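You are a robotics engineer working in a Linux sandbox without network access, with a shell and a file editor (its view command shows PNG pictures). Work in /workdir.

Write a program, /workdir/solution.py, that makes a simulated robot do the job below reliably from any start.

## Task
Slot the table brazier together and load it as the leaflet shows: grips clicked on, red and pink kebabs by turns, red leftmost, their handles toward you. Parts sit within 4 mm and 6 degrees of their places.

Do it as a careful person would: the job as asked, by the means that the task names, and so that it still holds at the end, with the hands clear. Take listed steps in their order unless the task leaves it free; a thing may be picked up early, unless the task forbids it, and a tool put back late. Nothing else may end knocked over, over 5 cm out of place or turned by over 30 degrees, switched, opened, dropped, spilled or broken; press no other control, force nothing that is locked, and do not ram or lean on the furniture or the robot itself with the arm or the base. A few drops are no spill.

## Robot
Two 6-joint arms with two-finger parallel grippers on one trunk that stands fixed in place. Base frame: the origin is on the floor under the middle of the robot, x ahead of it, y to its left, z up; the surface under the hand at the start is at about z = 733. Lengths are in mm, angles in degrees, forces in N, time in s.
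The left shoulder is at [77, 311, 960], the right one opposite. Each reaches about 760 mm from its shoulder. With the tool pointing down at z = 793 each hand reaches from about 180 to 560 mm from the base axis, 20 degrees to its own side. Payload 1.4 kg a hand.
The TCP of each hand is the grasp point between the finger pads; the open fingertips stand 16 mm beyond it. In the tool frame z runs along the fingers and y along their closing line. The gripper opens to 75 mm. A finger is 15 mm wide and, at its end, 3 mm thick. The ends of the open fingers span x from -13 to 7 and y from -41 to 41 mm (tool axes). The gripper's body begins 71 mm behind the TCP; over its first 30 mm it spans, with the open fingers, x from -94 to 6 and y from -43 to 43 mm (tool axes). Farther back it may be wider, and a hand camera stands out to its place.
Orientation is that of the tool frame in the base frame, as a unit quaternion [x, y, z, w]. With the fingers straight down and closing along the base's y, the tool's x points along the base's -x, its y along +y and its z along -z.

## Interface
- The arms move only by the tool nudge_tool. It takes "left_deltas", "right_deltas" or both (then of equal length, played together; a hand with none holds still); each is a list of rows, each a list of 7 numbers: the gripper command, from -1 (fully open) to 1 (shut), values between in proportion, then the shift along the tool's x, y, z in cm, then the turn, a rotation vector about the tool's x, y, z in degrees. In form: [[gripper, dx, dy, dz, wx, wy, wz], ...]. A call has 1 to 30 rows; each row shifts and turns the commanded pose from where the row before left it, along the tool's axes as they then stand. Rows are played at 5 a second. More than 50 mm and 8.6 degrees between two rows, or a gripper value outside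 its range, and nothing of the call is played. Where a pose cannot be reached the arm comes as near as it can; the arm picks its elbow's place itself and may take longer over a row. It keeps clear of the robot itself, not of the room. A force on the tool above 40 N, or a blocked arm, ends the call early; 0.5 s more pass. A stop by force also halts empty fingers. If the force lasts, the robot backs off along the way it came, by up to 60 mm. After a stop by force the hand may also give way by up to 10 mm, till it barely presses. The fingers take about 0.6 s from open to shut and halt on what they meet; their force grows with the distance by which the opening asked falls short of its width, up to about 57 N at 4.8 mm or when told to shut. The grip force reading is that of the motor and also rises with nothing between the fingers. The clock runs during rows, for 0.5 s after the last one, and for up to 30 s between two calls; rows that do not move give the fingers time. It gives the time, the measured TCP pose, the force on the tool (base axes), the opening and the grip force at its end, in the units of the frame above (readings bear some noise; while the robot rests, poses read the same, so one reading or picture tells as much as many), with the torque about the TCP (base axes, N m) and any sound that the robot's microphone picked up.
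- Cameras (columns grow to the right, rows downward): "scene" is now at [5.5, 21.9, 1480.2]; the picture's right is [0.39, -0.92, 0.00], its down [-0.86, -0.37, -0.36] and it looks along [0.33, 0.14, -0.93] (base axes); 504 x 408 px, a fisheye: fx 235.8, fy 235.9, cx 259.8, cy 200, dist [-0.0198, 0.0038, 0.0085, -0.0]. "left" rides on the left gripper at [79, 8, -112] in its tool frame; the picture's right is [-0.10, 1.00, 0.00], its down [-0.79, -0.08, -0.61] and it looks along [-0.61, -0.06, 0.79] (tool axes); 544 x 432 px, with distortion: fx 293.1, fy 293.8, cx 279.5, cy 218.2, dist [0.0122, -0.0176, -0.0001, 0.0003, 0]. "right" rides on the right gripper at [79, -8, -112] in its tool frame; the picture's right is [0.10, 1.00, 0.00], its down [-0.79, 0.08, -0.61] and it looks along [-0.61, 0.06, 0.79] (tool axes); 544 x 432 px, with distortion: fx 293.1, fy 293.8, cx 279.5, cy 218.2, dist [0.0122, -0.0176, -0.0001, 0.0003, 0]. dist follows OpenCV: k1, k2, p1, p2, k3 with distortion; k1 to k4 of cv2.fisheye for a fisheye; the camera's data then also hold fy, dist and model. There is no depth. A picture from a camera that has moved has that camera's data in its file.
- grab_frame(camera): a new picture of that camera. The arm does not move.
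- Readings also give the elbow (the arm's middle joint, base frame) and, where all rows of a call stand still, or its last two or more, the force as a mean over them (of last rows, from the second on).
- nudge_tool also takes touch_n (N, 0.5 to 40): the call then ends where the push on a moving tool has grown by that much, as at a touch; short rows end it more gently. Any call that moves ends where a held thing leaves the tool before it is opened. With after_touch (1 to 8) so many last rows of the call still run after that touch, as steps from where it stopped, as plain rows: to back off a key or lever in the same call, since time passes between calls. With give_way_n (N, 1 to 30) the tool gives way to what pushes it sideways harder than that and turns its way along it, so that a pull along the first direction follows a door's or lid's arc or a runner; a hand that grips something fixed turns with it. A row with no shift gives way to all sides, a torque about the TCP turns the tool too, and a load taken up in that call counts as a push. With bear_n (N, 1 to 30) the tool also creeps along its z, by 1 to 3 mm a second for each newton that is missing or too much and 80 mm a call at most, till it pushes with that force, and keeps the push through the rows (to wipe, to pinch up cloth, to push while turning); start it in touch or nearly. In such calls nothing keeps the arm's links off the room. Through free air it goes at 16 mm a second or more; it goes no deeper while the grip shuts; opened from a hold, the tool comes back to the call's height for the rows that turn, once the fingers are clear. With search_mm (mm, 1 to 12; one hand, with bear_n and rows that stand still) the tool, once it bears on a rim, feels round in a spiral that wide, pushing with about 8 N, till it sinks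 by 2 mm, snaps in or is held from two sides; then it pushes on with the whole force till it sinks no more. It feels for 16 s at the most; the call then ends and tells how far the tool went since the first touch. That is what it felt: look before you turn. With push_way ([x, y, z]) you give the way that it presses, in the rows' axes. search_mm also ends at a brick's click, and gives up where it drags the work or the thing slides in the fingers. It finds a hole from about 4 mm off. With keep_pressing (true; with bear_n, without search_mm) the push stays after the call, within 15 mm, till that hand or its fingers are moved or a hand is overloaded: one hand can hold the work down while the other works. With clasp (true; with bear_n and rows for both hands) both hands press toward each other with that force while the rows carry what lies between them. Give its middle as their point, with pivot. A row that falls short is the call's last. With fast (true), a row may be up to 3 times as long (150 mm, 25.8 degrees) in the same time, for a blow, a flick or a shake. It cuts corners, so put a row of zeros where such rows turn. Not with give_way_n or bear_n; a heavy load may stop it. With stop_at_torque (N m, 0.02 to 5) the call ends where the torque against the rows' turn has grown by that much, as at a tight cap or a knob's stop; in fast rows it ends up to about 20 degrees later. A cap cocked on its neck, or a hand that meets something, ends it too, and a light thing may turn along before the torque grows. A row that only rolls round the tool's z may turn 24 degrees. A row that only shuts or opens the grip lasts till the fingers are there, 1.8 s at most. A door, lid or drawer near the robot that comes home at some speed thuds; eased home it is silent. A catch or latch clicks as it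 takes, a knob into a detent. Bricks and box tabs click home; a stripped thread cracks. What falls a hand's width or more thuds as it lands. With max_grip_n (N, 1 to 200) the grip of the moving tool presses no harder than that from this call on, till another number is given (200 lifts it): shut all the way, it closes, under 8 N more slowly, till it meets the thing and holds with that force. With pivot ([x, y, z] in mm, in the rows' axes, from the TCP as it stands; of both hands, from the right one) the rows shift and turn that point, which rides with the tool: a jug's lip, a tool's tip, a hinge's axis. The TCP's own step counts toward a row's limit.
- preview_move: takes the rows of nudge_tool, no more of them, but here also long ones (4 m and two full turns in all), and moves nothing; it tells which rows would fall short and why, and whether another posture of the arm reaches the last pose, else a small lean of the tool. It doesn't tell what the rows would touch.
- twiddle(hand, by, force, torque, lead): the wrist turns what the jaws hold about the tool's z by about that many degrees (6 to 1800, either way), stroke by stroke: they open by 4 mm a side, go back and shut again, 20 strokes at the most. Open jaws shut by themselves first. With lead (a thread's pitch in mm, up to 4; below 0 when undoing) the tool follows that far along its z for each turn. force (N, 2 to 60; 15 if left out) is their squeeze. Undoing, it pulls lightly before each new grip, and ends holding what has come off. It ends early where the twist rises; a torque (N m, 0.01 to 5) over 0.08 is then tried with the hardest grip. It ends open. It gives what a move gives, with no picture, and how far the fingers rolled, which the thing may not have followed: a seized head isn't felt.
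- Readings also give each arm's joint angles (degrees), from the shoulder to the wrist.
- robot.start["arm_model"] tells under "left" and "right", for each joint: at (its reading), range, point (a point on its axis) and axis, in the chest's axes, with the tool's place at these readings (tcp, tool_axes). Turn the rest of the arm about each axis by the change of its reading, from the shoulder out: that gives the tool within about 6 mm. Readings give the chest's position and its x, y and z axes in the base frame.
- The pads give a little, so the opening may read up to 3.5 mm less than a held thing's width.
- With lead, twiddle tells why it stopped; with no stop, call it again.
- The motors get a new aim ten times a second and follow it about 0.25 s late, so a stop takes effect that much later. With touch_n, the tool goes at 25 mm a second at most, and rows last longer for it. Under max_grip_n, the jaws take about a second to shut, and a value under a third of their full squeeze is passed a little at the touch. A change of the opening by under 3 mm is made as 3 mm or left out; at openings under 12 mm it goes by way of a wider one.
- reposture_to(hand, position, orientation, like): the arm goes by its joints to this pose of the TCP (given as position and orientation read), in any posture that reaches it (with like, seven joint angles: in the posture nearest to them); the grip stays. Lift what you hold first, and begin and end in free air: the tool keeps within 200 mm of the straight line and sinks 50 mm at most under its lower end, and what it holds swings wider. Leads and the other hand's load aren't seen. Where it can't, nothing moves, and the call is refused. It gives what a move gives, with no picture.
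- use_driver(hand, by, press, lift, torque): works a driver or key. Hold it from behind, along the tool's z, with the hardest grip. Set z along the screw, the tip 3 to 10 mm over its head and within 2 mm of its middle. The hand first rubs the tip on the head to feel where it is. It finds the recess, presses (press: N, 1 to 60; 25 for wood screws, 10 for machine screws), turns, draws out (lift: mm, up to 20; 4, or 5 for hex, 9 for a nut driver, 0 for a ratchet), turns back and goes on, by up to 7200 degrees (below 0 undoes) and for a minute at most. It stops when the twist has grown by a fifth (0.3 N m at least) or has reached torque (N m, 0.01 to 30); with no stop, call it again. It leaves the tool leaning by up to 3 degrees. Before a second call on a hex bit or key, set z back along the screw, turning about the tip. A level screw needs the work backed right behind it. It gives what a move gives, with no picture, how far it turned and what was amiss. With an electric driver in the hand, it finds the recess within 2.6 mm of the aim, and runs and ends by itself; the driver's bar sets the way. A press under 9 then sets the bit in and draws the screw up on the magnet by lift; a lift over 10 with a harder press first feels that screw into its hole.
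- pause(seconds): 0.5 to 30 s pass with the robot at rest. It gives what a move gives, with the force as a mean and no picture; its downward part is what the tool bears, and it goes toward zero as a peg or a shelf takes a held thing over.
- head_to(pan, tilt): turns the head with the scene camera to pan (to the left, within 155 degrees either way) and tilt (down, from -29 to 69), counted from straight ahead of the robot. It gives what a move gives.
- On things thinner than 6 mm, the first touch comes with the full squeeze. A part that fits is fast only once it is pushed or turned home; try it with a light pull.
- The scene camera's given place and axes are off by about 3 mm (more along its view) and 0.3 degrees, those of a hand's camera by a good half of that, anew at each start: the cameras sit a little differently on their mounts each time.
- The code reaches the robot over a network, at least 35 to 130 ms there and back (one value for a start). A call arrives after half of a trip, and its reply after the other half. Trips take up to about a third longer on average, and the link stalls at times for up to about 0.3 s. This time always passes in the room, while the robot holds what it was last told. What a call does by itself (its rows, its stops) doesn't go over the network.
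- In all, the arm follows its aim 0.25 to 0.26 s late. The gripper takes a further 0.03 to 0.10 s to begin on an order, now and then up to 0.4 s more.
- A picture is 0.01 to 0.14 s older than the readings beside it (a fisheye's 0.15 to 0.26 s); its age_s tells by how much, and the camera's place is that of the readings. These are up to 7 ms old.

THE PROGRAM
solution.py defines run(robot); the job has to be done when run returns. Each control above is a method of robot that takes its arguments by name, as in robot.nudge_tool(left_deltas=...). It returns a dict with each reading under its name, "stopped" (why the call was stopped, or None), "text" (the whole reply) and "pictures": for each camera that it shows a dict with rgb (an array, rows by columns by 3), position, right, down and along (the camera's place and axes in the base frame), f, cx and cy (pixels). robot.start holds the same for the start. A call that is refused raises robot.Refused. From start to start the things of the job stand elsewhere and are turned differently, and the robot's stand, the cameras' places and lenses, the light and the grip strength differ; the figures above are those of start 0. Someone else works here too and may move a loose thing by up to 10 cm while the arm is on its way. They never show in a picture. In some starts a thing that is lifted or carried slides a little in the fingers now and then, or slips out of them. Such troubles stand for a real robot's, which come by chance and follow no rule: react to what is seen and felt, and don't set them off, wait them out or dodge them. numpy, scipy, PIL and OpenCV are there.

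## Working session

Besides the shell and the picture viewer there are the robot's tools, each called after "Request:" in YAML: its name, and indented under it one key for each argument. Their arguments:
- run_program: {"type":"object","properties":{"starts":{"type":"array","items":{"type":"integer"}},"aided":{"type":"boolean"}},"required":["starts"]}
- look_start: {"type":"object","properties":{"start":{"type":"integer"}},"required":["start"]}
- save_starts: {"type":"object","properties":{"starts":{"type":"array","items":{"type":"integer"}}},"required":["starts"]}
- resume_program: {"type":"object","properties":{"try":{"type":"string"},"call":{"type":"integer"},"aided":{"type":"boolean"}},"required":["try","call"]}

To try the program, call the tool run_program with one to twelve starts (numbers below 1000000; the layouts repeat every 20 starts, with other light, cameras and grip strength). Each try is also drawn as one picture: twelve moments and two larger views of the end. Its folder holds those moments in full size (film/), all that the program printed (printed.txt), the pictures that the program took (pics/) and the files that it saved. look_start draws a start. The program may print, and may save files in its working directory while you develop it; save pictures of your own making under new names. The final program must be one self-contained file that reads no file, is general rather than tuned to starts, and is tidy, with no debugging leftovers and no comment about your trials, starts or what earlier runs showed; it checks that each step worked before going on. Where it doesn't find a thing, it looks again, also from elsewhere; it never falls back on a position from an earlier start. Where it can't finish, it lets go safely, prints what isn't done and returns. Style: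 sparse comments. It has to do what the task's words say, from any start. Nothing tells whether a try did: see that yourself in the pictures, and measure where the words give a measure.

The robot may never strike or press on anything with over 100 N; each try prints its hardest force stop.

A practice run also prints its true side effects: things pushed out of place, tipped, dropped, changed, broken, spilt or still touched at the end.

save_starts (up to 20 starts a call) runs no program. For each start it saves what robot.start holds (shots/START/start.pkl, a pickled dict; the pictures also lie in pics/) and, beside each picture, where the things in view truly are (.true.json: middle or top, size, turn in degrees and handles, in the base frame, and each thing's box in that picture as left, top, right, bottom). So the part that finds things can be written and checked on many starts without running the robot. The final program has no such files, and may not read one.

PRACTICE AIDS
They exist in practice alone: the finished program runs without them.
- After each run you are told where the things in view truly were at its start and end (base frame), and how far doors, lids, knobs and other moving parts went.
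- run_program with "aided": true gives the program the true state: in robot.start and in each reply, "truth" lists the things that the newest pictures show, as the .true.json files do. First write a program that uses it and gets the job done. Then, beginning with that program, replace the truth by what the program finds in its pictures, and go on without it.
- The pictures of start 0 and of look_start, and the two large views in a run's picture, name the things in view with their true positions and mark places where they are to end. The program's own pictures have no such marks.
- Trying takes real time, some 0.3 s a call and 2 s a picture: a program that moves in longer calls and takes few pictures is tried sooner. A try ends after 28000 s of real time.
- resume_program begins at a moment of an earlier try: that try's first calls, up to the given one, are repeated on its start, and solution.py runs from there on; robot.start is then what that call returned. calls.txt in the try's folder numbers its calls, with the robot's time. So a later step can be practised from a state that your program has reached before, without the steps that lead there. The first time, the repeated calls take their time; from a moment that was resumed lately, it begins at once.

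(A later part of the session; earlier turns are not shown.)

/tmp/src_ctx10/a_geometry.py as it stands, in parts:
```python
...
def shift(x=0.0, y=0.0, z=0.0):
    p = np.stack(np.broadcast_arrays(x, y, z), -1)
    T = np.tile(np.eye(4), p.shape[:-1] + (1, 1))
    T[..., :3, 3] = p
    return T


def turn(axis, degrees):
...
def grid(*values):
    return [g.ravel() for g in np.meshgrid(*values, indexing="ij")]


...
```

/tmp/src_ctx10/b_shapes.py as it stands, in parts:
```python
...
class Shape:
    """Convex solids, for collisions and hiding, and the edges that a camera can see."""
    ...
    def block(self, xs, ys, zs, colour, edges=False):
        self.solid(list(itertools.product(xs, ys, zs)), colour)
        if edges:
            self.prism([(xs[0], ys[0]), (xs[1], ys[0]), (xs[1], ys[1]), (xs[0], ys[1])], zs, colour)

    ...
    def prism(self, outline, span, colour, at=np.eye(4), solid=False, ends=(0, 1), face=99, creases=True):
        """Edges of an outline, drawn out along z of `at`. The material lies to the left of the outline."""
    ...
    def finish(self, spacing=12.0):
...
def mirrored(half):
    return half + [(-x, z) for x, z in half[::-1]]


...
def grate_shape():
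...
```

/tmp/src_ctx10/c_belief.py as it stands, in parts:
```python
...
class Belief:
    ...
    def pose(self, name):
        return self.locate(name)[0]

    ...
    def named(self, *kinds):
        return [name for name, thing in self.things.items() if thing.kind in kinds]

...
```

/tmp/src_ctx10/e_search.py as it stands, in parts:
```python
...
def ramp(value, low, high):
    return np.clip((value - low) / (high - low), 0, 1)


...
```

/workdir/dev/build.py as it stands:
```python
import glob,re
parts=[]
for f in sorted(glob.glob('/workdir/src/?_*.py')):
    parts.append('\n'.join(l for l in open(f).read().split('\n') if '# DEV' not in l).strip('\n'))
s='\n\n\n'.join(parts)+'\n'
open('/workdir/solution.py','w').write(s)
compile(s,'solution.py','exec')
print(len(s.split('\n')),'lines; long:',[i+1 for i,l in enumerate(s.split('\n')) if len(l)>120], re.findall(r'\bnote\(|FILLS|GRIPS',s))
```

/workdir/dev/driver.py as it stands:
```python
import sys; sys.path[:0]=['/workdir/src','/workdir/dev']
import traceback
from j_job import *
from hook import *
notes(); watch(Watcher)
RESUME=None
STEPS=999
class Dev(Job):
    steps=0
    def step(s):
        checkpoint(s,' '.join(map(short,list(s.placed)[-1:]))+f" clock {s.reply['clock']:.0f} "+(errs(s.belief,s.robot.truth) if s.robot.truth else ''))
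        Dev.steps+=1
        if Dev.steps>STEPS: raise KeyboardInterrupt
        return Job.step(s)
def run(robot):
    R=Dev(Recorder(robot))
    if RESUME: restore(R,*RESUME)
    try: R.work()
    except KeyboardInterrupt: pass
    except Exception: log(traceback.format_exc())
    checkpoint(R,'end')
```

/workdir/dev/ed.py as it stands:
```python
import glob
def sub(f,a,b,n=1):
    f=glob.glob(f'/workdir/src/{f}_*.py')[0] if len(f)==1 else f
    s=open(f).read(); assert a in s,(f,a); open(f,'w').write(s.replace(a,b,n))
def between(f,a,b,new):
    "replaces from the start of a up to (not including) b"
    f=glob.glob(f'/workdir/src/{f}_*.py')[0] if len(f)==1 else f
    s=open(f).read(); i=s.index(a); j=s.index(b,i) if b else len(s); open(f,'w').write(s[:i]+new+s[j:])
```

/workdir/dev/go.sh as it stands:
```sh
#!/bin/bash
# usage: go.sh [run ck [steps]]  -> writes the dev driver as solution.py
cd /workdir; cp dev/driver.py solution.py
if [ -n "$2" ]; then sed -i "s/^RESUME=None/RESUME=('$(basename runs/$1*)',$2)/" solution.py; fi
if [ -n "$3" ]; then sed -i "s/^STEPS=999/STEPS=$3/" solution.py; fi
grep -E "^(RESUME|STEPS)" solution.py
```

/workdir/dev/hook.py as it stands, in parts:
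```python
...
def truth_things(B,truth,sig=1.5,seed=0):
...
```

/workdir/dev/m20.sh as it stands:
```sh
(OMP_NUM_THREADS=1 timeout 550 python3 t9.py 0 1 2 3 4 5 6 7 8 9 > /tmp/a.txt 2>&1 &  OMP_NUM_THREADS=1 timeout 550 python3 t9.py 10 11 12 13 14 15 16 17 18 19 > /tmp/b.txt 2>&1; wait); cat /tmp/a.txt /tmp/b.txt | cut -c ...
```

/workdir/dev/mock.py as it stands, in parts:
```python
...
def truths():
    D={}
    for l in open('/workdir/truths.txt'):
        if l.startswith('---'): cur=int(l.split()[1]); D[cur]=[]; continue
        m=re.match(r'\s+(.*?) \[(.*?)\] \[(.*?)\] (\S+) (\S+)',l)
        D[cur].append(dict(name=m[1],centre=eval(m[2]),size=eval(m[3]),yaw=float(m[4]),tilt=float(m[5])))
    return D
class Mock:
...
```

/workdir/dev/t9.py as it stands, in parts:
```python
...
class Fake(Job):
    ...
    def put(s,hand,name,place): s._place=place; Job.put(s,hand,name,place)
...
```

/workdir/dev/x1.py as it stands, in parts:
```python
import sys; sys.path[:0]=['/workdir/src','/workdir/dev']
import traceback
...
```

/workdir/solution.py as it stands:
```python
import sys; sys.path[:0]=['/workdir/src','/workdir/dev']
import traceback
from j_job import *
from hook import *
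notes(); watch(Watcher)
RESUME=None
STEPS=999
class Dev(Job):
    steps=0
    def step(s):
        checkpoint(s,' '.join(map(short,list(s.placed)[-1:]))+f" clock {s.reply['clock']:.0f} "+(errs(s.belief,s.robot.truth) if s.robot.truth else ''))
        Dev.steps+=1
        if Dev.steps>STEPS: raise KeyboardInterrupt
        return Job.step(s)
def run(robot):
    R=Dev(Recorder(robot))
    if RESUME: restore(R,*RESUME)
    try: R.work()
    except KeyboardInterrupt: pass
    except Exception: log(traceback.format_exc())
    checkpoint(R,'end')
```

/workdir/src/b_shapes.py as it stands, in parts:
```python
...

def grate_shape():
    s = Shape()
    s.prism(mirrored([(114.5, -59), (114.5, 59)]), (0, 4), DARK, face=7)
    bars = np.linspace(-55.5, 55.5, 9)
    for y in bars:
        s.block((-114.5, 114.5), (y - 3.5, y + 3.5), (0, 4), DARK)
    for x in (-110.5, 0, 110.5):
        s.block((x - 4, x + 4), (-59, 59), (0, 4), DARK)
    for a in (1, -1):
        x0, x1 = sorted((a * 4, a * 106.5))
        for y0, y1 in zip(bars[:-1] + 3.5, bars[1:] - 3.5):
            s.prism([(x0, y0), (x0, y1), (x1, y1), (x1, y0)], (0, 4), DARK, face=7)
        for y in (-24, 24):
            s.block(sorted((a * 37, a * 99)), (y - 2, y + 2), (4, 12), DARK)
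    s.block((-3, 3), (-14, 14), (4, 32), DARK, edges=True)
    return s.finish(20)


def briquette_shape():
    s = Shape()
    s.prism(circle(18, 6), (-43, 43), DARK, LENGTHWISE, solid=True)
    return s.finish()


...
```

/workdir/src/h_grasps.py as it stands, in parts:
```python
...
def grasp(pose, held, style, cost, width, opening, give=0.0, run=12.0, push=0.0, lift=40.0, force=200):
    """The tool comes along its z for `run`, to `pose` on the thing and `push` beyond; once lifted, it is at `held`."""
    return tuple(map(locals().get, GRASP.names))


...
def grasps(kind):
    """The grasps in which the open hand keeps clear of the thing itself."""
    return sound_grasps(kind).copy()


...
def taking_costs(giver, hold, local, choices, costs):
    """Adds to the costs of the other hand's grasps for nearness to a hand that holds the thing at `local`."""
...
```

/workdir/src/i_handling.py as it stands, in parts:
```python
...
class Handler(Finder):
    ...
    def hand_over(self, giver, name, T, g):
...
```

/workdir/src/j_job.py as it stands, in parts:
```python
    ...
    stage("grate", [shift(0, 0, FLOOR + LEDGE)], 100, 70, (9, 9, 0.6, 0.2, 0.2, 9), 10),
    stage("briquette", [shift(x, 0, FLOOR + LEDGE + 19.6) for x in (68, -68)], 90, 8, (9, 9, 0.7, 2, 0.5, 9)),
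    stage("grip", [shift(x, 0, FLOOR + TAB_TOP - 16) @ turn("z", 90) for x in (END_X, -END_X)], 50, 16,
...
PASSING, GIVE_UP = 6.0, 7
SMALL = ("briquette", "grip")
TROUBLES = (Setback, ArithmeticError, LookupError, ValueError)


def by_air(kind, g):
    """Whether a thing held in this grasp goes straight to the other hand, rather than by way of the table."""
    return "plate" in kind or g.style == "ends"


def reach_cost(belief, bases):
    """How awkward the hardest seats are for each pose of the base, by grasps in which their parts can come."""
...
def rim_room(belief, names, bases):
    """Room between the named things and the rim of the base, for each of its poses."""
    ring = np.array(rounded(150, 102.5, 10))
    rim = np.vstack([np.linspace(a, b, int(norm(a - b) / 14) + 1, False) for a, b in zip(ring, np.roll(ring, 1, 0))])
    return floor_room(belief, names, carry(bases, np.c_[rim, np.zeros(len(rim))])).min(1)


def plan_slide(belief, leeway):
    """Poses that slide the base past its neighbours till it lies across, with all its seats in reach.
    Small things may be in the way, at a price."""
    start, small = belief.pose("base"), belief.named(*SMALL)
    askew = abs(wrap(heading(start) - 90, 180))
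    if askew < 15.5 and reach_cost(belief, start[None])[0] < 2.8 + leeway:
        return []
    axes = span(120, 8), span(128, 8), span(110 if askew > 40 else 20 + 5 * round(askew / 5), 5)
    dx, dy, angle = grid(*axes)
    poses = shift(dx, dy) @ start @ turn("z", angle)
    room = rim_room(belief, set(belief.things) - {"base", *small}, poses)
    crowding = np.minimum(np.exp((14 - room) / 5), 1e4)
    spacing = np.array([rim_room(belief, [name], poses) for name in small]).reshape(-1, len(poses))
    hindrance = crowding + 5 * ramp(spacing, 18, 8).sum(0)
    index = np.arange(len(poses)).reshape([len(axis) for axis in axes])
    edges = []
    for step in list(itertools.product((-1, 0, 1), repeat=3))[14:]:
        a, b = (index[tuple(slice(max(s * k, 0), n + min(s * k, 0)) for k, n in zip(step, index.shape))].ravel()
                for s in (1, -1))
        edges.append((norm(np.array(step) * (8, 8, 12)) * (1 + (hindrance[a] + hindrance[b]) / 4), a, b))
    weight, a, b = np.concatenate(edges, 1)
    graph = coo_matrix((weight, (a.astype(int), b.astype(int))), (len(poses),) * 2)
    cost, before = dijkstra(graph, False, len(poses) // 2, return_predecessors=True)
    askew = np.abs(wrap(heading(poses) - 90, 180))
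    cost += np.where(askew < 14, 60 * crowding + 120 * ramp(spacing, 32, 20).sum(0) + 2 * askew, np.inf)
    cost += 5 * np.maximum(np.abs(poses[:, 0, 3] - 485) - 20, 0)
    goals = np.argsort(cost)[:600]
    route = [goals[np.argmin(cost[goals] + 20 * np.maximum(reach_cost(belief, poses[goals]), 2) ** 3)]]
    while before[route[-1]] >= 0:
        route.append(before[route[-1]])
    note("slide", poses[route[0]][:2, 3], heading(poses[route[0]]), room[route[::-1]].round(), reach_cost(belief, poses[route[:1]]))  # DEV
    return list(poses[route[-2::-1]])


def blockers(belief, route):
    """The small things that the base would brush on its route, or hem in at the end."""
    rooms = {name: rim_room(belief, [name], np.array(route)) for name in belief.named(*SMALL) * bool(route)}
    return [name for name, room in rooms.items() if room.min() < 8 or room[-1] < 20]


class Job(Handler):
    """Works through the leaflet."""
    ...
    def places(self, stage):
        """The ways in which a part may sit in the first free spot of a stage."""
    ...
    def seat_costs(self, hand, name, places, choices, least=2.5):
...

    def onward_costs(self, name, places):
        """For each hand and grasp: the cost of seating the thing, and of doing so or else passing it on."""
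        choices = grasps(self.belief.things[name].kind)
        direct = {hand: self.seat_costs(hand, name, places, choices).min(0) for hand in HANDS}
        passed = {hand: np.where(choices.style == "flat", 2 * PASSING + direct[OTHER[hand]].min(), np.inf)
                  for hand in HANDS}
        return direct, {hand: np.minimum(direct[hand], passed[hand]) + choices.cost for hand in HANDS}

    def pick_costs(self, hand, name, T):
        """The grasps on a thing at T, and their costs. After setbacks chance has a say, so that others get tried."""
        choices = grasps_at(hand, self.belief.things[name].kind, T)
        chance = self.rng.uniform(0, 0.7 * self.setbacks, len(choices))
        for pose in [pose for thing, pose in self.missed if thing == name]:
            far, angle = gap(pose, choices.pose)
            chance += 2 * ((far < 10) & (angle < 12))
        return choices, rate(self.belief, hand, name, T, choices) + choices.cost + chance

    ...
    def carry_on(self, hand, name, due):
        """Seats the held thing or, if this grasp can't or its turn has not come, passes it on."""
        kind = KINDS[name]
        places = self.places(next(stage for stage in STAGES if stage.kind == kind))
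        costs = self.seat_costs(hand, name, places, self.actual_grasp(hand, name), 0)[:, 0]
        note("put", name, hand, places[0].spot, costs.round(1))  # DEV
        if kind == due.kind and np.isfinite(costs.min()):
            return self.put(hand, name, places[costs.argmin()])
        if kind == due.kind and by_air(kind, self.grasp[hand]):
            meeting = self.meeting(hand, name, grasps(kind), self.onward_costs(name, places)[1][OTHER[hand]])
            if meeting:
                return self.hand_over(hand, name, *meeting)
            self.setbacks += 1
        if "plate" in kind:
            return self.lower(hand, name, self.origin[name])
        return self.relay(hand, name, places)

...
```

```bash
cd /workdir/dev; grep -h -A3 "choose.*grate" ../runs/04*/dev.log | grep closed | head -5; cat > /tmp/e2.py <<'EOF'
import sys; sys.path.insert(0,'/workdir/dev')
from ed import *
between('b','def grate_shape','def briquette_shape','''def grate_shape():
    s = Shape()
    s.prism(mirrored([(113.7, -58.4), (113.7, 58.4)]), (0, 3), DARK, face=7)
    bars = np.linspace(-55.3, 55.3, 9)
    for y in bars:
        s.block((-114, 114), (y - 3, y + 3), (0, 3), DARK)
    for x in (-110, 0, 110):
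        s.block((x - 3.7, x + 3.7), (-58.4, 58.4), (0, 3), DARK)
    for a in (1, -1):
        x0, x1 = sorted((a * 3.5, a * 106.2))
        for y0, y1 in zip(bars[:-1] + 3, bars[1:] - 3):
            s.prism([(x0, y0), (x0, y1), (x1, y1), (x1, y0)], (0, 3), DARK, face=7)
        for y in (-22.5, 22.5):
            s.block(sorted((a * 36, a * 97)), (y - 3, y + 3), (3, 12), DARK)
    s.block((-2.2, 2.2), (-13.5, 13.5), (3, 31.5), DARK, edges=True)
    return s.finish(20)


''')
sub('j','LEDGE + 19.6','LEDGE + 18.8')
EOF
python3 /tmp/e2.py; bash m20.sh
```

```text
    closed 5.8 [ 0.8  0.  -0.4 -0.   0.3  0.2]
0 [484.1  69.8] 2 L_L0 LR1 L0 L1 L0 L0 L1 RL0 RL1 R0 R1 R2 R0 R1 R2  calls 306 pics 89 13s
1 [466.6 -73.5] 0 R_R_R_R_L0 LR1 L0 L1 L0 R0 R1 R0 LR1 R0 R1 R2 R0 R1 R2  calls 346 pics 95 23s
2 [454.  22.] -1 L0 LR1 L0 L1 L0 L0 R1 RL0 R1 R0 R1 R2 R0 R1 R2  calls 278 pics 83 12s
3 [497.6  75.2] 5 L_L0 LR1 L0 L1 L0 L0 L1 RL0 RL_R1 R0 R1 R2 R0 R1 R2  calls 329 pics 93 15s
4 [482.6  91.1] 4 R_L0 LR1 L0 L1 L0 L0 L1 R_RL0 R_LR1 L0 R1 R2 R0 R1 R2  calls 356 pics 97 19s
5 [475.2  13.2] -1 R_L0 LR1 L0 L1 L0 L0 R1 RL0 RL1 R0 R1 R2 R0 R1 R2  calls 326 pics 89 14s
6 [488.  82.] -1 L0 LR1 L0 L1 L0 L0 L1 RL0 RL1 L0 R1 R2 R0 R1 R2  calls 291 pics 87 12s
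7 [469.2 121.4] 12 L_L_L0 L1 L0 L1 L0 L0 L_L1 L_RL0 R_RL1 L0 R1 R2 R0 R1 R2  calls 345 pics 99 26s
8 [487.5  15.9] 2 R_L0 LR1 L0 L1 L0 L0 L1 RL0 LR1 R0 R1 R2 R0 R1 R2  calls 311 pics 89 14s
9 [483.6  47.4] 2 R_L_R_L0 LR1 L0 L1 L0 L0 R1 RL0 RL1 R0 R1 R2 R0 R1 R2  calls 351 pics 95 38s
10 [463.5  87.9] 2 L_L0 L1 L0 L1 L0 L0 L1 RL0 LR1 L0 R1 R2 R0 R1 R2  calls 283 pics 85 13s
11 [496.9  77.4] 5 L_L_L0 LR1 L0 L1 L0 L0 L1 L0 LR1 R0 R1 R2 R0 R1 R2  calls 317 pics 89 17s
12 [466.3   7.8] 11 L_L0 LR1 L0 L1 L_L0 L0 R1 R_RL0 R_LR1 R0 R1 R2 R0 R1 R2  calls 359 pics 101 21s
13 [484.2  69.4] 4 L_L0 LR1 L0 L1 L0 L0 L1 L0 R_LR1 R0 R1 R2 R0 R1 R2  calls 303 pics 89 16s
14 [500.3  85.8] 7 L_L0 L1 L0 L1 L0 L0 L1 L0 LR1 L0 R1 R2 R0 R1 R2  calls 303 pics 81 11s
15 [492.4  60. ] 13 L_L_L_L0 LR1 L0 L1 L0 L0 L1 RL0 R1 R0 R1 R2 R0 R1 R2  calls 345 pics 89 15s
16 [482.5  42.4] 1 R_L_LRLRL0 LR1 L0 L1 L0 L0 R_R1 L0 R1 R0 R1 R2 R0 R1 R2  calls 369 pics 105 24s
17 [491.  90.] 4 LRL0 LR1 L0 L1 L0 L0 R_L1 RL0 R_LR1 L0 R1 R2 R0 R1 R2  calls 365 pics 103 21s
18 [554.9  17.4] 4 L_L0 LR1 L0  !!Setback('no way to take a side_plate to its place') calls 84 pics 21 5s
19 [487.2  42.7] 2 R_L_L0 LR1 L0 L1 L0 L0 R1 RL0 R1 R0 R1 R2 R0 R1 R2  calls 320 pics 89 35s
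```

```bash
cd /workdir/dev; python3 t9.py 18 -v 2>&1 | cut -c1-220 | head -50; python3 t9.py 16 -v 2>&1 | cut -c1-200 | head -14
```

```text
>> slide [554.  18.] -86.0 [21. 22.] [8.1]
>> slide [554.9  17.4] -85.93358806304832 [23.] [8.1]
>> choose ('left', 'end_plate1') edge [   0.    -4.   116.9 -110.4  110.4   29.6] 4.0
>> put end_plate1 left ('end_plate', 0) [1.6 inf]
>> choose ('left', 'end_plate2') skew [-79.3   4.4  95.8 149.   -6.8  26.3] 18.4
>> put end_plate2 left ('end_plate', 1) [inf inf]
>> put end_plate2 right ('end_plate', 1) [0.8 inf]
>> choose ('left', 'side_plate1') flat [  2.7   0.   60.3 175.    0.  -42. ] 2.0
>> put side_plate1 left ('side_plate', 0) [1.2 inf]
pick side_plate2
left 4 0.4 [ 0.  0. 61.] [ 0.  0. -1.] low [50.5] {} [12. 12.]
left 5 0.5 [ 0.9  0.  60.9] [-0.2  0.  -1. ] low [49.8] {} [12. 12.]
left 3 0.5 [-0.9  0.  60.9] [ 0.2  0.  -1. ] low [49.6] {} [12. 12.]
seat
seat
pick side_plate2
seat
seat
18 [554.9  17.4] 4 L_L0 LR1 L0  !!Setback('no way to take a side_plate to its place') calls 84 pics 21 15s
>> slide [491.  66.] -79.00000000000001 [35. 41. 41. 33. 22. 20.] [2.1]
>> put briquette2 right ('briquette', 0) [inf inf]
>> relay [ 316.1  -14.9  748.7   -0.1    0.5 -146.5] [1.3 1.3 1.4 1.3 1.3 1.4 1.3 1.3] 1.2213562354959966
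>> slide [483.  42.] -89.00000000000001 [35. 38. 39. 40. 42. 44. 44.] [2.]
>> choose ('left', 'end_plate1') skew [   3.7   22.3   37.7  -12.6 -137.    95.9] 24.6
>> put end_plate1 left ('end_plate', 0) [inf inf]
>> put end_plate1 right ('end_plate', 0) [inf inf]
>> put end_plate1 left ('end_plate', 0) [inf inf]
>> put end_plate1 right ('end_plate', 0) [inf inf]
>> put end_plate1 left ('end_plate', 0) [inf 0.8]
>> choose ('left', 'end_plate2') skew [ 0.  22.4 25.6 60.   0.   0. ] 13.0
>> put end_plate2 left ('end_plate', 1) [inf inf]
>> put end_plate2 right ('end_plate', 1) [inf 0.8]
>> choose ('left', 'side_plate1') flat [  0.9   0.   60.9 179.4   0.  -14.1] 0.8
```

```bash
cd /workdir/dev; grep -A17 -- "--- 18" ../truths.txt | grep -v kebab| cut -c1-100; cat > t38.py <<'EOF'
from mock import *
from j_job import *
D=truths()
s=int(sys.argv[1])
R=Job(Mock(s)); B=R.belief; truth_things(B,D[s])
for h in HANDS: B.joints[h]=PARKED[h]
xs=np.arange(450,561,10); ys=np.arange(-80,161,20)
for a in (90,80,100):
    x,y=grid(xs,ys); P=shift(x,y,TABLE)@turn('z',a)
    print(a,ys); c=reach_cost(B,P).reshape(len(xs),-1); r=rim_room(B,set(B.things)-{'base',*B.named(*SMALL)},P).reshape(len(xs),-1)
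    for xx,row,rr in zip(xs,c,r): print(xx,' '.join(f"{v:4.1f}{'*' if q>12 else ' '}" for v,q in zip(row,rr)))
EOF
python3 t38.py 18
```

```text
--- 18 [359.3, 482.4, 949.2] [234.3, -490.1, 1025.4] [-6.1, 48.7] [-0.1, 0.2, 959.9] [  31.8   -8.3 
   brazier base [562.0, 18.0, 747.0] [300.0, 205.0, 29.0] -91.0 0 [733.0, 762.0] 
   brazier end plate [600.0, 330.0, 801.0] [180.0, 32.0, 125.0] -90.0 0 [739.0, 864.0] 
   brazier end plate [717.0, 358.0, 753.0] [180.0, 32.0, 125.0] -88.0 83 [730.0, 776.0] 
   charcoal briquette [370.0, 94.0, 749.0] [86.0, 36.0, 31.0] 175.0 0 [733.0, 764.0] 
   charcoal briquette [379.0, -13.0, 749.0] [86.0, 36.0, 31.0] -48.0 0 [733.0, 764.0] 
   coal grate [369.0, 251.0, 749.0] [229.0, 118.0, 32.0] -95.0 0 [733.0, 765.0] 
   notched side plate [490.0, 330.0, 776.0] [280.0, 3.0, 75.0] -90.0 0 [739.0, 814.0] 
   notched side plate [545.0, 330.0, 776.0] [280.0, 3.0, 75.0] -90.0 0 [739.0, 814.0] 
   wooden carrying grip [319.0, -190.0, 739.0] [60.0, 13.0, 26.0] 95.0 90 [733.0, 746.0] 
   wooden carrying grip [328.0, -313.0, 746.0] [60.0, 13.0, 26.0] -76.0 0 [733.0, 759.0] 
--- 19 [283.6, 428.8, 951.1] [318.0, -234.1, 1001.3] [-2.2, 63.6] [0.2, -0.0, 960.0] [  16.3   -2.3 
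90 [-80 -60 -40 -20   0  20  40  60  80 100 120 140 160]
450  2.1   2.1   2.4   2.7   2.2   1.9   1.7   1.9   2.4   2.9  10.1  10.1  10.1 
460  2.1   2.1   2.3   2.7   2.4   1.9   1.8   2.0   2.4   3.1  10.1  10.1  10.1 
470  2.4   2.3   2.4   2.7   2.3   1.9   1.9   2.1   2.5   3.4  10.1  10.1  10.1 
480  2.9   2.4   2.6   2.9   8.0   2.1   2.0   2.3   2.6   4.0  10.1  10.1  10.1 
490  8.1   3.2   8.0   8.0   8.0   8.0   8.0   2.7   2.9  10.1  10.1  10.1  10.1 
500 10.1   8.1   8.0   8.0   8.0   8.0   8.0   8.1   8.1  11.5  11.5  11.5  11.5 
510 10.1  10.1   8.0   8.0   8.0   8.0   8.0   8.1   8.2  11.5  11.5  11.5  11.5 
520 10.1  10.1   8.1   8.0   8.0   8.0   8.1   8.1  10.1  11.5  11.5  11.5  11.5 
530 10.1  10.1  10.1   8.0   8.0   8.0   8.1   8.1  10.2  11.5  11.5  11.5  11.5 
540 10.1  10.1  10.1   8.1   8.0*  8.1*  8.1   8.2  11.5  11.5  11.5  11.5  11.5 
550 10.1  10.1  10.1  10.1   8.1*  8.1*  8.1  10.1  11.5  11.5  11.5  11.5  11.5 
560 10.1  10.1  10.1  10.1  10.1*  8.1*  8.1  10.1  11.5  11.5  11.5  11.5  11.5 
80 [-80 -60 -40 -20   0  20  40  60  80 100 120 140 160]
450  2.0   2.1   2.2   2.3   2.5   2.3   2.6   8.1  10.1  10.1  10.1  10.1  10.1 
460  2.2   2.3   2.3   2.4   2.6   3.0   4.0   8.1  10.1  10.1  10.1  10.1  10.1 
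470  2.4   2.4   2.5   2.6   3.0   3.9   8.1  10.1  11.5  11.5  11.5  11.5  11.5 
480  2.6   2.6   2.8   3.1   8.0   8.1   8.1  10.1  11.5  11.5  11.5  11.5  11.5 
490  3.0   3.0   3.5   8.0   8.0   8.1   8.2  11.5  11.5  11.5  11.5  11.5  11.5 
500  8.2   8.0   8.0   8.0   8.0   8.1   8.3  11.5  11.5  11.5  11.5  11.5  11.5 
510  8.1   8.0   8.0   8.0   8.1   8.1  10.1  11.5  11.5  11.5  11.5  11.5  11.5 
520  8.1  10.1   8.0   8.0   8.1*  8.1* 10.2  11.5  11.5  11.5  11.5  11.5  11.5 
530 10.1  10.1   8.1   8.1   8.1*  8.1  11.5  11.5  11.5  11.5  11.5  11.5  11.5 
540 10.1  10.1  10.1   8.1   8.1*  8.2  11.5  11.5  11.5  11.5  11.5  11.5  11.5 
550 10.1  10.1  10.1   8.1   8.1* 11.5  11.5  11.5  11.5  11.5  11.5  11.5  11.5 
560 10.1  10.1  10.1  10.1*  8.2* 11.5  11.5  11.5  11.5  11.5  11.5  11.5  11.5 
100 [-80 -60 -40 -20   0  20  40  60  80 100 120 140 160]
450  2.5   2.3   1.8   1.6   1.4   1.4   1.4   1.4   1.6   1.9   2.3   8.1  10.1 
460  8.1   3.0   2.6   1.9   1.6   1.5   1.5   1.6   1.7   2.0   2.3   3.0  10.1 
470 10.1   8.0   8.0   2.7   1.9   1.7   1.6   1.8   1.9   2.2   2.5   3.3  10.1 
480 10.1   8.1   8.0   8.0   8.0   2.1   1.9   1.9   2.0   2.3   2.6   8.1  10.1 
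490 10.1  10.1   8.0   8.0   8.0   8.0   2.5   2.2   2.2   2.4   2.7   8.1  10.1 
500 10.1  10.1   8.0   8.0   8.0   8.0   8.0   8.0   2.6   2.5   3.0   8.1  10.1 
510 10.1  10.1  10.1   8.0   8.0   8.0   8.0   8.0   2.6   2.6   3.6   8.1  10.1 
520 10.1  10.1  10.1   8.1   8.0   8.0   8.0   8.0   2.6   2.8   8.1   8.2  10.1 
530 10.1  10.1  10.1  10.1   8.0   8.0   8.0   8.0   8.1   8.1  10.1  11.5  11.5 
540 10.1  10.1  10.1  10.1   8.1   8.0   8.0   8.1   8.1   8.2  10.1  11.5  11.5 
550 10.1  10.1  10.1  10.1  10.1   8.1   8.0   8.1   8.1  10.1  10.1  11.5  11.5 
560 10.1  10.1  10.1  10.1  10.1* 10.1*  8.1   8.1   8.1  10.1  10.2  11.5  11.5 
```

```bash
cd /workdir/dev; cat > /tmp/e2.py <<'EOF'
import sys; sys.path.insert(0,'/workdir/dev')
from ed import *
between('j','    def onward_costs','    def pick_costs','''    def onward_costs(self, name, places):
        """For each hand and grasp: the cost of seating the thing, and of doing so or else passing it on."""
        choices, onward = grasps(KINDS[name]), {}
        direct = {hand: self.seat_costs(hand, name, places, choices).min(0) for hand in HANDS}
        for hand in HANDS:
            theirs, costs = direct[OTHER[hand]], direct[hand].copy()
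            theirs = np.where(theirs <= np.sort(theirs)[5], theirs, np.inf)
            for k in np.flatnonzero((choices.style == "flat") & (costs > 2 * PASSING)):
                g = choices[k]
                taken = taking_costs(hand, g, inv(g.held), choices, theirs) if by_air(KINDS[name], g) else theirs
                costs[k] = min(costs[k], 2 * PASSING + min(taken.min(), theirs.min() + 15))
            onward[hand] = costs + choices.cost
        return direct, onward

''')
sub('j','''SMALL = ("briquette", "grip")
''','''SMALL = ("briquette", "grip")
MOVABLE = SMALL + ("grate",)
''')
sub('j','''    Small things may be in the way, at a price."""
    start, small = belief.pose("base"), belief.named(*SMALL)''','''    Parts that are easily moved may be in the way, at a price."""
    start, loose = belief.pose("base"), belief.named(*MOVABLE)''')
sub('j','{"base", *small}','{"base", *loose}')
sub('j','''for name in small]).reshape(-1, len(poses))
    hindrance = crowding + 5 * ramp(spacing, 18, 8).sum(0)''','''for name in loose]).reshape(-1, len(poses))
    large = np.array([name == "grate" for name in loose])
    hindrance = crowding + (5 + 5 * large) @ ramp(spacing, 18, 8)''')
sub('j','120 * ramp(spacing, 32, 20).sum(0)','(120 + 200 * large) @ ramp(spacing + 12 * large[:, None], 32, 20)')
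sub('j','goals = np.argsort(cost)[:600]','goals = np.r_[np.argsort(cost)[:400], np.argsort(cost + 1e4 * (poses[:, 0, 3] > 495))[:400]]')
sub('j','''    """The small things that the base would brush on its route, or hem in at the end."""
    rooms = {name: rim_room(belief, [name], np.array(route)) for name in belief.named(*SMALL) * bool(route)}
    return [name for name, room in rooms.items() if room.min() < 8 or room[-1] < 20]''','''    """The parts that the base would brush on its route, or hem in at the end."""
    rooms = {name: rim_room(belief, [name], np.array(route)) for name in belief.named(*MOVABLE) * bool(route)}
    return [name for name, room in rooms.items() if room.min() < 8 or room[-1] < 20 * (name != "grate")]''')
EOF
python3 /tmp/e2.py; bash m20.sh
```

```text
0 [484.1  69.8] 2 L_L0 LR1 L0 L1 L0 L0 L1 RL0 RL1 R0 R1 R2 R0 R1 R2  calls 306 pics 89 29s
1 [467.  -65.5] 0 R_R_R_R_L0 LR1 L0 L1 L0 R0 R1 R0 LR1 R0 R1 R2 R0 R1 R2  calls 365 pics 95 51s
2 [454.  22.] -1 L0 LR1 L0 L1 L0 L0 R1 RL0 R1 R0 R1 R2 R0 R1 R2  calls 278 pics 83 24s
3 [497.6  75.2] 5 L_L0 LR1 L0 L1 L0 L0 L1 RL0 RL_R1 R0 R1 R2 R0 R1 R2  calls 329 pics 93 23s
4 [482.6  91.1] 4 R_L0 LR1 L0 L1 L0 L0 L1 R_RL0 R_LR1 L0 R1 R2 R0 R1 R2  calls 356 pics 97 29s
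5 [475.2  13.2] -1 R_L0 LR1 L0 L1 L0 L0 R1 RL0 RL1 R0 R1 R2 R0 R1 R2  calls 326 pics 89 21s
6 [488.  82.] -1 L0 LR1 L0 L1 L0 L0 L1 RL0 RL1 L0 R1 R2 R0 R1 R2  calls 291 pics 87 19s
7 [469.2 121.4] 12 L_L_L0 L1 L0 L1 L0 L0 L_L1 L_RL0 R_RL1 L0 R1 R2 R0 R1 R2  calls 345 pics 99 27s
8 [487.5  15.9] 2 R_L0 LR1 L0 L1 L0 L0 L1 RL0 LR1 R0 R1 R2 R0 R1 R2  calls 311 pics 89 16s
9 [483.6  47.4] 2 R_L_R_L0 LR1 L0 L1 L0 L0 R1 RL0 RL1 R0 R1 R2 R0 R1 R2  calls 351 pics 95 22s
10 [463.5  87.9] 2 L_L0 L1 L0 L1 L0 L0 L1 RL0 LR1 L0 R1 R2 R0 R1 R2  calls 283 pics 85 27s
11 [496.9  77.4] 5 L_L_L0 LR1 L0 L1 L0 L0 L1 L0 LR1 R0 R1 R2 R0 R1 R2  calls 317 pics 89 40s
12 [416.1  15.4] 11 L_L_R_L0 LR1 L0 L1 L0 L0 R1 RL0 R_LR1 R0 R1 R2 R0 R1 R2  calls 365 pics 99 42s
13 [484.2  69.4] 4 L_L0 LR1 L0 L1 L0 L0 L1 L0 R_LR1 R0 R1 R2 R0 R1 R2  calls 303 pics 89 25s
14 [500.3  85.8] 7 L_L0 L1 L0 L1 L0 L0 L1 L0 LR1 L0 R1 R2 R0 R1 R2  calls 303 pics 81 18s
15 [492.4  60. ] 13 L_L_L_L0 LR1 L0 L1 L0 L0 L1 RL0 R1 R0 R1 R2 R0 R1 R2  calls 345 pics 89 24s
16 [482.5  42.4] 1 R_L_LRL0 LR1 L0 L1 L0 L0 R_R1 L0 R1 R0 R1 R2 R0 R1 R2  calls 336 pics 97 30s
17 [491.  90.] 4 LRL0 LR1 L0 L1 L0 L0 R_L1 RL0 R_LR1 L0 R1 R2 R0 R1 R2  calls 352 pics 103 22s
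18 [465.8   9.4] -1 L_R_L_L_R_L0 LR1 L0 L1 L0 L0 R1 RL0 R1 R0 R1 R2 R0 R1 R2  calls 356 pics 99 33s
19 [487.2  42.7] 2 R_L_L0 LR1 L0 L1 L0 L0 R1 RL0 R1 R0 R1 R2 R0 R1 R2  calls 320 pics 89 20s
```

```bash
cd /workdir/dev; cat > /tmp/e2.py <<'EOF'
import sys; sys.path.insert(0,'/workdir/dev')
from ed import *
between('j','''        if kind == due.kind and np.isfinite(costs.min()):''','''        if "plate" in kind:
            return self.lower''','''        if kind == due.kind and costs.min() > 1.5 * PASSING and by_air(kind, self.grasp[hand]):
            meeting = self.meeting(hand, name, grasps(kind), self.onward_costs(name, places)[1][OTHER[hand]])
            if meeting:
                return self.hand_over(hand, name, *meeting)
            self.setbacks += 1
        if kind == due.kind and np.isfinite(costs.min()):
            return self.put(hand, name, places[costs.argmin()])
''')
EOF
python3 /tmp/e2.py; python3 t9.py 6 16; python3 build.py
```

```text
6 [488.  82.] -1 L0 LR1 L0 L1 L0 L0 L1 RL0 RL1 L0 R1 R2 R0 R1 R2  calls 291 pics 87 14s
16 [482.5  42.4] 1 R_L_LRL0 LR1 L0 L1 L0 L0 R_R1 L0 R1 R0 R1 R2 R0 R1 R2  calls 336 pics 97 25s
2464 lines; long: [703, 806, 840, 1019, 1114, 1116, 1184, 1740, 1888, 2127, 2318] []
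```

Request:
run_program:
  starts: [46]
  aided: false

```text
start 46: the program ran to its end; ended at 872 s after 527 calls; force stops 0; side effects: none; picture: runs/041_start46/film.png
truly, at the start (base frame, mm): brazier base middle [488.0, 82.0, 747.0], turned -91.0 degrees; brazier end plate middle [500.0, 430.0, 801.0], turned -90.0 degrees; notched side plate middle [390.0, 430.0, 776.0], turned -90.0 degrees; brazier end plate middle [601.0, 370.0, 750.0], turned 76.0 degrees; notched side plate middle [445.0, 430.0, 776.0], turned -90.0 degrees; coal grate middle [287.0, 454.0, 749.0], turned -91.0 degrees; charcoal briquette middle [279.0, 224.0, 749.0], turned -100.0 degrees; charcoal briquette middle [249.0, 109.0, 749.0], turned -126.0 degrees; lamb cube kebab middle [448.0, -150.0, 751.0], turned -91.0 degrees; minced kebab middle [447.0, -244.0, 751.0], turned -91.0 degrees; lamb cube kebab middle [448.0, -197.0, 751.0], turned -91.0 degrees; minced kebab middle [445.0, -385.0, 751.0], turned -91.0 degrees; lamb cube kebab middle [445.0, -338.0, 751.0], turned -91.0 degrees; minced kebab middle [446.0, -291.0, 751.0], turned -91.0 degrees; wooden carrying grip middle [291.0, -44.0, 739.0], turned -136.0 degrees; wooden carrying grip middle [217.0, -283.0, 739.0], turned -33.0 degrees
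truly, at the end (base frame, mm): brazier base middle [466.0, 75.0, 747.0], turned -91.0 degrees; brazier end plate middle [468.0, 197.0, 803.0], turned 179.0 degrees; notched side plate middle [402.0, 76.0, 808.0], turned 89.0 degrees; brazier end plate middle [465.0, -47.0, 803.0], turned -1.0 degrees; notched side plate middle [532.0, 74.0, 808.0], turned 89.0 degrees; coal grate middle [467.0, 76.0, 791.0], turned -91.0 degrees; charcoal briquette middle [467.0, 144.0, 795.0], turned 89.0 degrees; charcoal briquette middle [467.0, 6.0, 795.0], turned -91.0 degrees; lamb cube kebab middle [435.0, 170.0, 839.0], turned -90.0 degrees; minced kebab middle [432.0, 57.0, 839.0], turned -91.0 degrees; lamb cube kebab middle [431.0, 94.0, 839.0], turned -91.0 degrees; minced kebab middle [430.0, -20.0, 839.0], turned -91.0 degrees; lamb cube kebab middle [431.0, 19.0, 839.0], turned -91.0 degrees; minced kebab middle [433.0, 133.0, 839.0], turned -91.0 degrees; wooden carrying grip middle [465.0, -47.0, 863.0], turned 180.0 degrees; wooden carrying grip middle [468.0, 197.0, 863.0], turned 180.0 degrees
setback: lost sight of briquette1
the brazier is assembled and loaded
```

View /workdir/runs/041_start46/film.png

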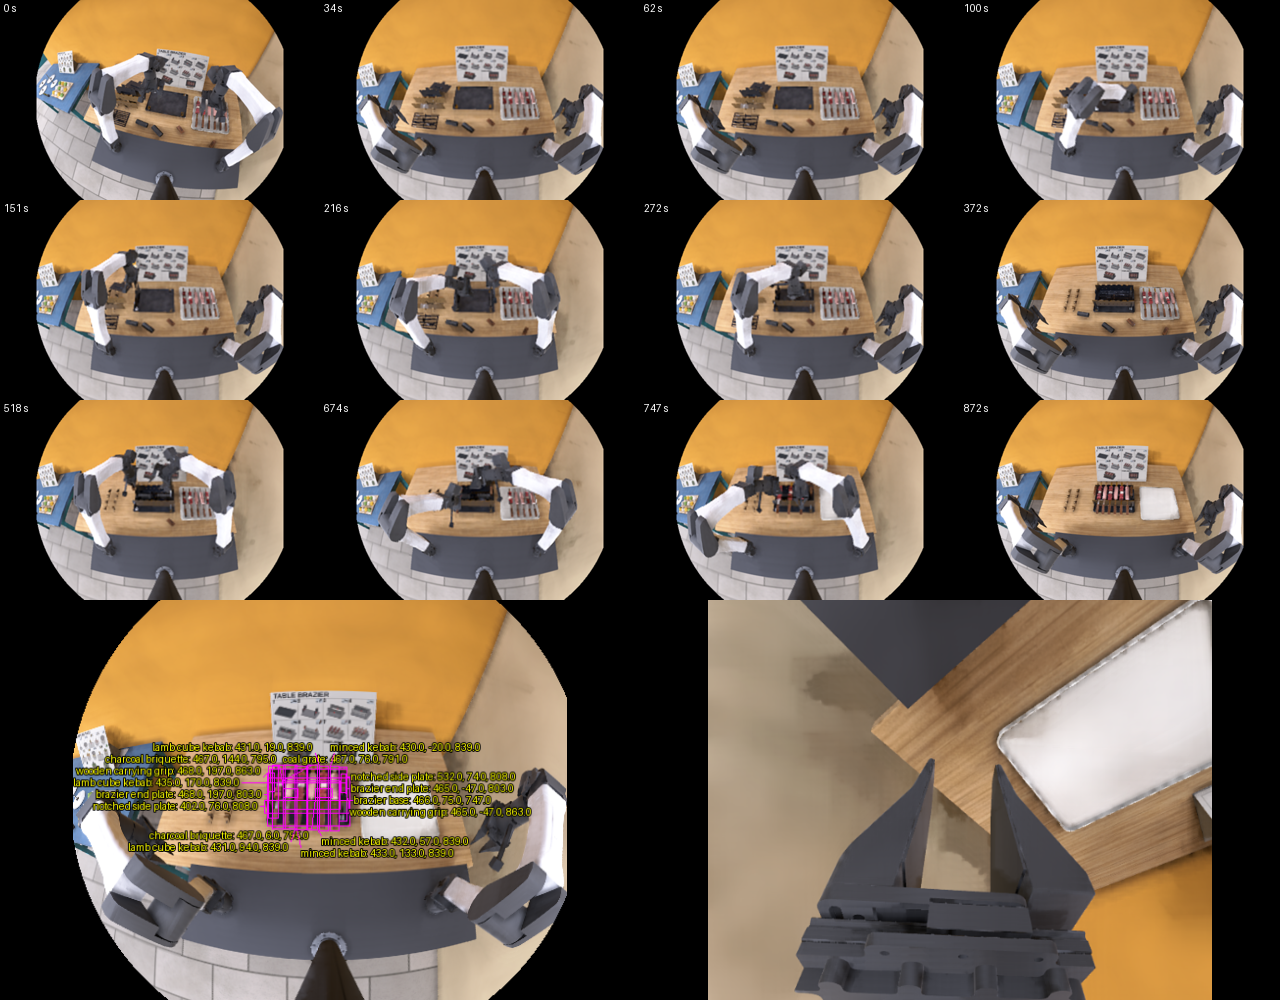

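```bash
cd /workdir; cp solution.py bak/solution_041.py; ls runs/041_start46; cat runs/041_start46/printed.txt; sed -n 1,3p runs/041_start46/calls.txt
```

```text
calls.txt
film
film.png
pics
printed.txt
solution.py
setback: lost sight of briquette1
the brazier is assembled and loaded
1 3.2 s nudge_tool
2 5.8 s nudge_tool
3 7.1 s head_to
```

```bash
cd /workdir
bash dev/go.sh
```

```text
RESUME=None
STEPS=999
```

Request:
run_program:
  starts: [58,23,40]
  aided: true

```text
start 58: the program ran to its end; ended at 215 s after 110 calls; force stops 0; side effects: none; picture: runs/042_start58/film.png
truly, at the start (base frame, mm): brazier base middle [562.0, 18.0, 747.0], turned -91.0 degrees; brazier end plate middle [600.0, 330.0, 801.0], turned -90.0 degrees; notched side plate middle [490.0, 330.0, 776.0], turned -90.0 degrees; brazier end plate middle [717.0, 358.0, 753.0], turned -88.0 degrees; notched side plate middle [545.0, 330.0, 776.0], turned -90.0 degrees; coal grate middle [369.0, 251.0, 749.0], turned -95.0 degrees; charcoal briquette middle [370.0, 94.0, 749.0], turned 175.0 degrees; charcoal briquette middle [379.0, -13.0, 749.0], turned -48.0 degrees; lamb cube kebab middle [528.0, -222.0, 751.0], turned -95.0 degrees; minced kebab middle [520.0, -316.0, 751.0], turned -95.0 degrees; lamb cube kebab middle [524.0, -269.0, 751.0], turned -95.0 degrees; minced kebab middle [508.0, -457.0, 751.0], turned -95.0 degrees; lamb cube kebab middle [512.0, -410.0, 751.0], turned -95.0 degrees; minced kebab middle [516.0, -363.0, 751.0], turned -95.0 degrees; wooden carrying grip middle [319.0, -190.0, 739.0], turned 95.0 degrees; wooden carrying grip middle [328.0, -313.0, 746.0], turned -76.0 degrees
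truly, at the end (base frame, mm): brazier base middle [562.0, 18.0, 747.0], turned -91.0 degrees; brazier end plate middle [600.0, 330.0, 801.0], turned -90.0 degrees; notched side plate middle [490.0, 330.0, 776.0], turned -90.0 degrees; brazier end plate middle [717.0, 358.0, 753.0], turned -88.0 degrees; notched side plate middle [545.0, 330.0, 776.0], turned -90.0 degrees; coal grate middle [376.0, 308.0, 749.0], turned -86.0 degrees; charcoal briquette middle [369.0, 93.0, 749.0], turned 175.0 degrees; charcoal briquette middle [333.0, -69.0, 749.0], turned 109.0 degrees; lamb cube kebab middle [528.0, -222.0, 751.0], turned -95.0 degrees; minced kebab middle [520.0, -316.0, 751.0], turned -95.0 degrees; lamb cube kebab middle [524.0, -269.0, 751.0], turned -95.0 degrees; minced kebab middle [508.0, -457.0, 751.0], turned -95.0 degrees; lamb cube kebab middle [512.0, -410.0, 751.0], turned -95.0 degrees; minced kebab middle [516.0, -363.0, 751.0], turned -95.0 degrees; wooden carrying grip middle [319.0, -190.0, 739.0], turned 95.0 degrees; wooden carrying grip middle [328.0, -313.0, 746.0], turned -76.0 degrees
setback: no spot to leave briquette2 for another grasp
setback: no spot to leave briquette2 for another grasp
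setback: no spot to leave briquette2 for another grasp
setback: no spot to leave briquette2 for another grasp
setback: no spot to leave briquette2 for another grasp
setback: no spot to leave briquette2 for another grasp
setback: no spot to leave briquette2 for another grasp
setback: no spot to leave briquette2 for another grasp
not done: grate, side_plate1, side_plate2, red_kebab1, red_kebab2, red_kebab3, pink_kebab1, pink_kebab2, pink_kebab3, briquette1, briquette2, grip1, grip2, end_plate1, end_plate2

start 23: the program ran to its end; ended at 906 s after 540 calls; force stops 0; side effects: none; picture: runs/042_start23/film.png
truly, at the start (base frame, mm): brazier base middle [513.0, 92.0, 747.0], turned -85.0 degrees; brazier end plate middle [550.0, 430.0, 801.0], turned -90.0 degrees; notched side plate middle [440.0, 430.0, 776.0], turned -90.0 degrees; brazier end plate middle [753.0, 436.0, 744.0], turned 102.0 degrees; notched side plate middle [495.0, 430.0, 776.0], turned -90.0 degrees; coal grate middle [336.0, 510.0, 749.0], turned -81.0 degrees; charcoal briquette middle [292.0, 153.0, 749.0], turned -103.0 degrees; charcoal briquette middle [337.0, -21.0, 749.0], turned 74.0 degrees; lamb cube kebab middle [525.0, -166.0, 751.0], turned -92.0 degrees; minced kebab middle [522.0, -260.0, 751.0], turned -92.0 degrees; lamb cube kebab middle [524.0, -213.0, 751.0], turned -92.0 degrees; minced kebab middle [518.0, -401.0, 751.0], turned -92.0 degrees; lamb cube kebab middle [519.0, -354.0, 751.0], turned -92.0 degrees; minced kebab middle [521.0, -307.0, 751.0], turned -92.0 degrees; wooden carrying grip middle [293.0, -122.0, 739.0], turned -77.0 degrees; wooden carrying grip middle [299.0, -209.0, 739.0], turned 103.0 degrees
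truly, at the end (base frame, mm): brazier base middle [488.0, 65.0, 747.0], turned -79.0 degrees; brazier end plate middle [465.0, 185.0, 803.0], turned -169.0 degrees; notched side plate middle [425.0, 53.0, 808.0], turned 101.0 degrees; brazier end plate middle [513.0, -54.0, 803.0], turned -169.0 degrees; notched side plate middle [553.0, 79.0, 808.0], turned 101.0 degrees; coal grate middle [488.0, 66.0, 791.0], turned -79.0 degrees; charcoal briquette middle [502.0, -2.0, 795.0], turned -78.0 degrees; charcoal briquette middle [475.0, 133.0, 795.0], turned 102.0 degrees; lamb cube kebab middle [452.0, 78.0, 839.0], turned -79.0 degrees; minced kebab middle [460.0, 41.0, 839.0], turned -78.0 degrees; lamb cube kebab middle [466.0, 3.0, 839.0], turned -79.0 degrees; minced kebab middle [472.0, -34.0, 839.0], turned -79.0 degrees; lamb cube kebab middle [436.0, 151.0, 839.0], turned -78.0 degrees; minced kebab middle [444.0, 115.0, 839.0], turned -79.0 degrees; wooden carrying grip middle [465.0, 185.0, 863.0], turned 11.0 degrees; wooden carrying grip middle [513.0, -54.0, 863.0], turned 11.0 degrees
red_kebab1 does not sit right
the brazier is assembled and loaded

start 40: the program ran to its end; ended at 832 s after 440 calls; force stops 0; side effects: none; picture: runs/042_start40/film.png
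truly, at the start (base frame, mm): brazier base middle [517.0, 102.0, 747.0], turned -98.0 degrees; brazier end plate middle [729.0, 313.0, 762.0], turned 85.0 degrees; notched side plate middle [440.0, 430.0, 776.0], turned -90.0 degrees; brazier end plate middle [605.0, 430.0, 801.0], turned -90.0 degrees; notched side plate middle [495.0, 430.0, 776.0], turned -90.0 degrees; coal grate middle [313.0, 433.0, 749.0], turned 81.0 degrees; charcoal briquette middle [309.0, 244.0, 749.0], turned 134.0 degrees; charcoal briquette middle [319.0, -65.0, 749.0], turned 107.0 degrees; lamb cube kebab middle [556.0, -162.0, 751.0], turned -100.0 degrees; minced kebab middle [539.0, -255.0, 751.0], turned -100.0 degrees; lamb cube kebab middle [547.0, -208.0, 751.0], turned -100.0 degrees; minced kebab middle [513.0, -393.0, 751.0], turned -100.0 degrees; lamb cube kebab middle [522.0, -347.0, 751.0], turned -100.0 degrees; minced kebab middle [530.0, -301.0, 751.0], turned -100.0 degrees; wooden carrying grip middle [314.0, -158.0, 739.0], turned 44.0 degrees; wooden carrying grip middle [310.0, -246.0, 739.0], turned 115.0 degrees
truly, at the end (base frame, mm): brazier base middle [494.0, 81.0, 747.0], turned -88.0 degrees; brazier end plate middle [498.0, -41.0, 803.0], turned 2.0 degrees; notched side plate middle [429.0, 79.0, 808.0], turned 92.0 degrees; brazier end plate middle [490.0, 203.0, 803.0], turned -178.0 degrees; notched side plate middle [559.0, 83.0, 808.0], turned 92.0 degrees; coal grate middle [495.0, 81.0, 791.0], turned 92.0 degrees; charcoal briquette middle [492.0, 150.0, 795.0], turned 92.0 degrees; charcoal briquette middle [454.0, 56.0, 795.0], turned 87.0 degrees; lamb cube kebab middle [556.0, -162.0, 751.0], turned -100.0 degrees; minced kebab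 middle [539.0, -255.0, 751.0], turned -100.0 degrees; lamb cube kebab middle [547.0, -208.0, 751.0], turned -100.0 degrees; minced kebab middle [513.0, -393.0, 751.0], turned -100.0 degrees; lamb cube kebab middle [522.0, -347.0, 751.0], turned -100.0 degrees; minced kebab middle [530.0, -301.0, 751.0], turned -100.0 degrees; wooden carrying grip middle [314.0, -158.0, 739.0], turned 44.0 degrees; wooden carrying grip middle [310.0, -246.0, 739.0], turned 115.0 degrees
setback: the move was stopped
briquette1 has slipped out of the fingers
setback: lost sight of briquette2
setback: briquette1 did not come along
briquette1 has slipped out of the fingers
setback: no briquette found
setback: no briquette found
setback: no briquette found
setback: no briquette found
setback: lost sight of briquette2
setback: no briquette found
setback: no briquette found
setback: no briquette found
not done: red_kebab1, red_kebab2, red_kebab3, pink_kebab1, pink_kebab2, pink_kebab3, briquette2, grip1, grip2
```

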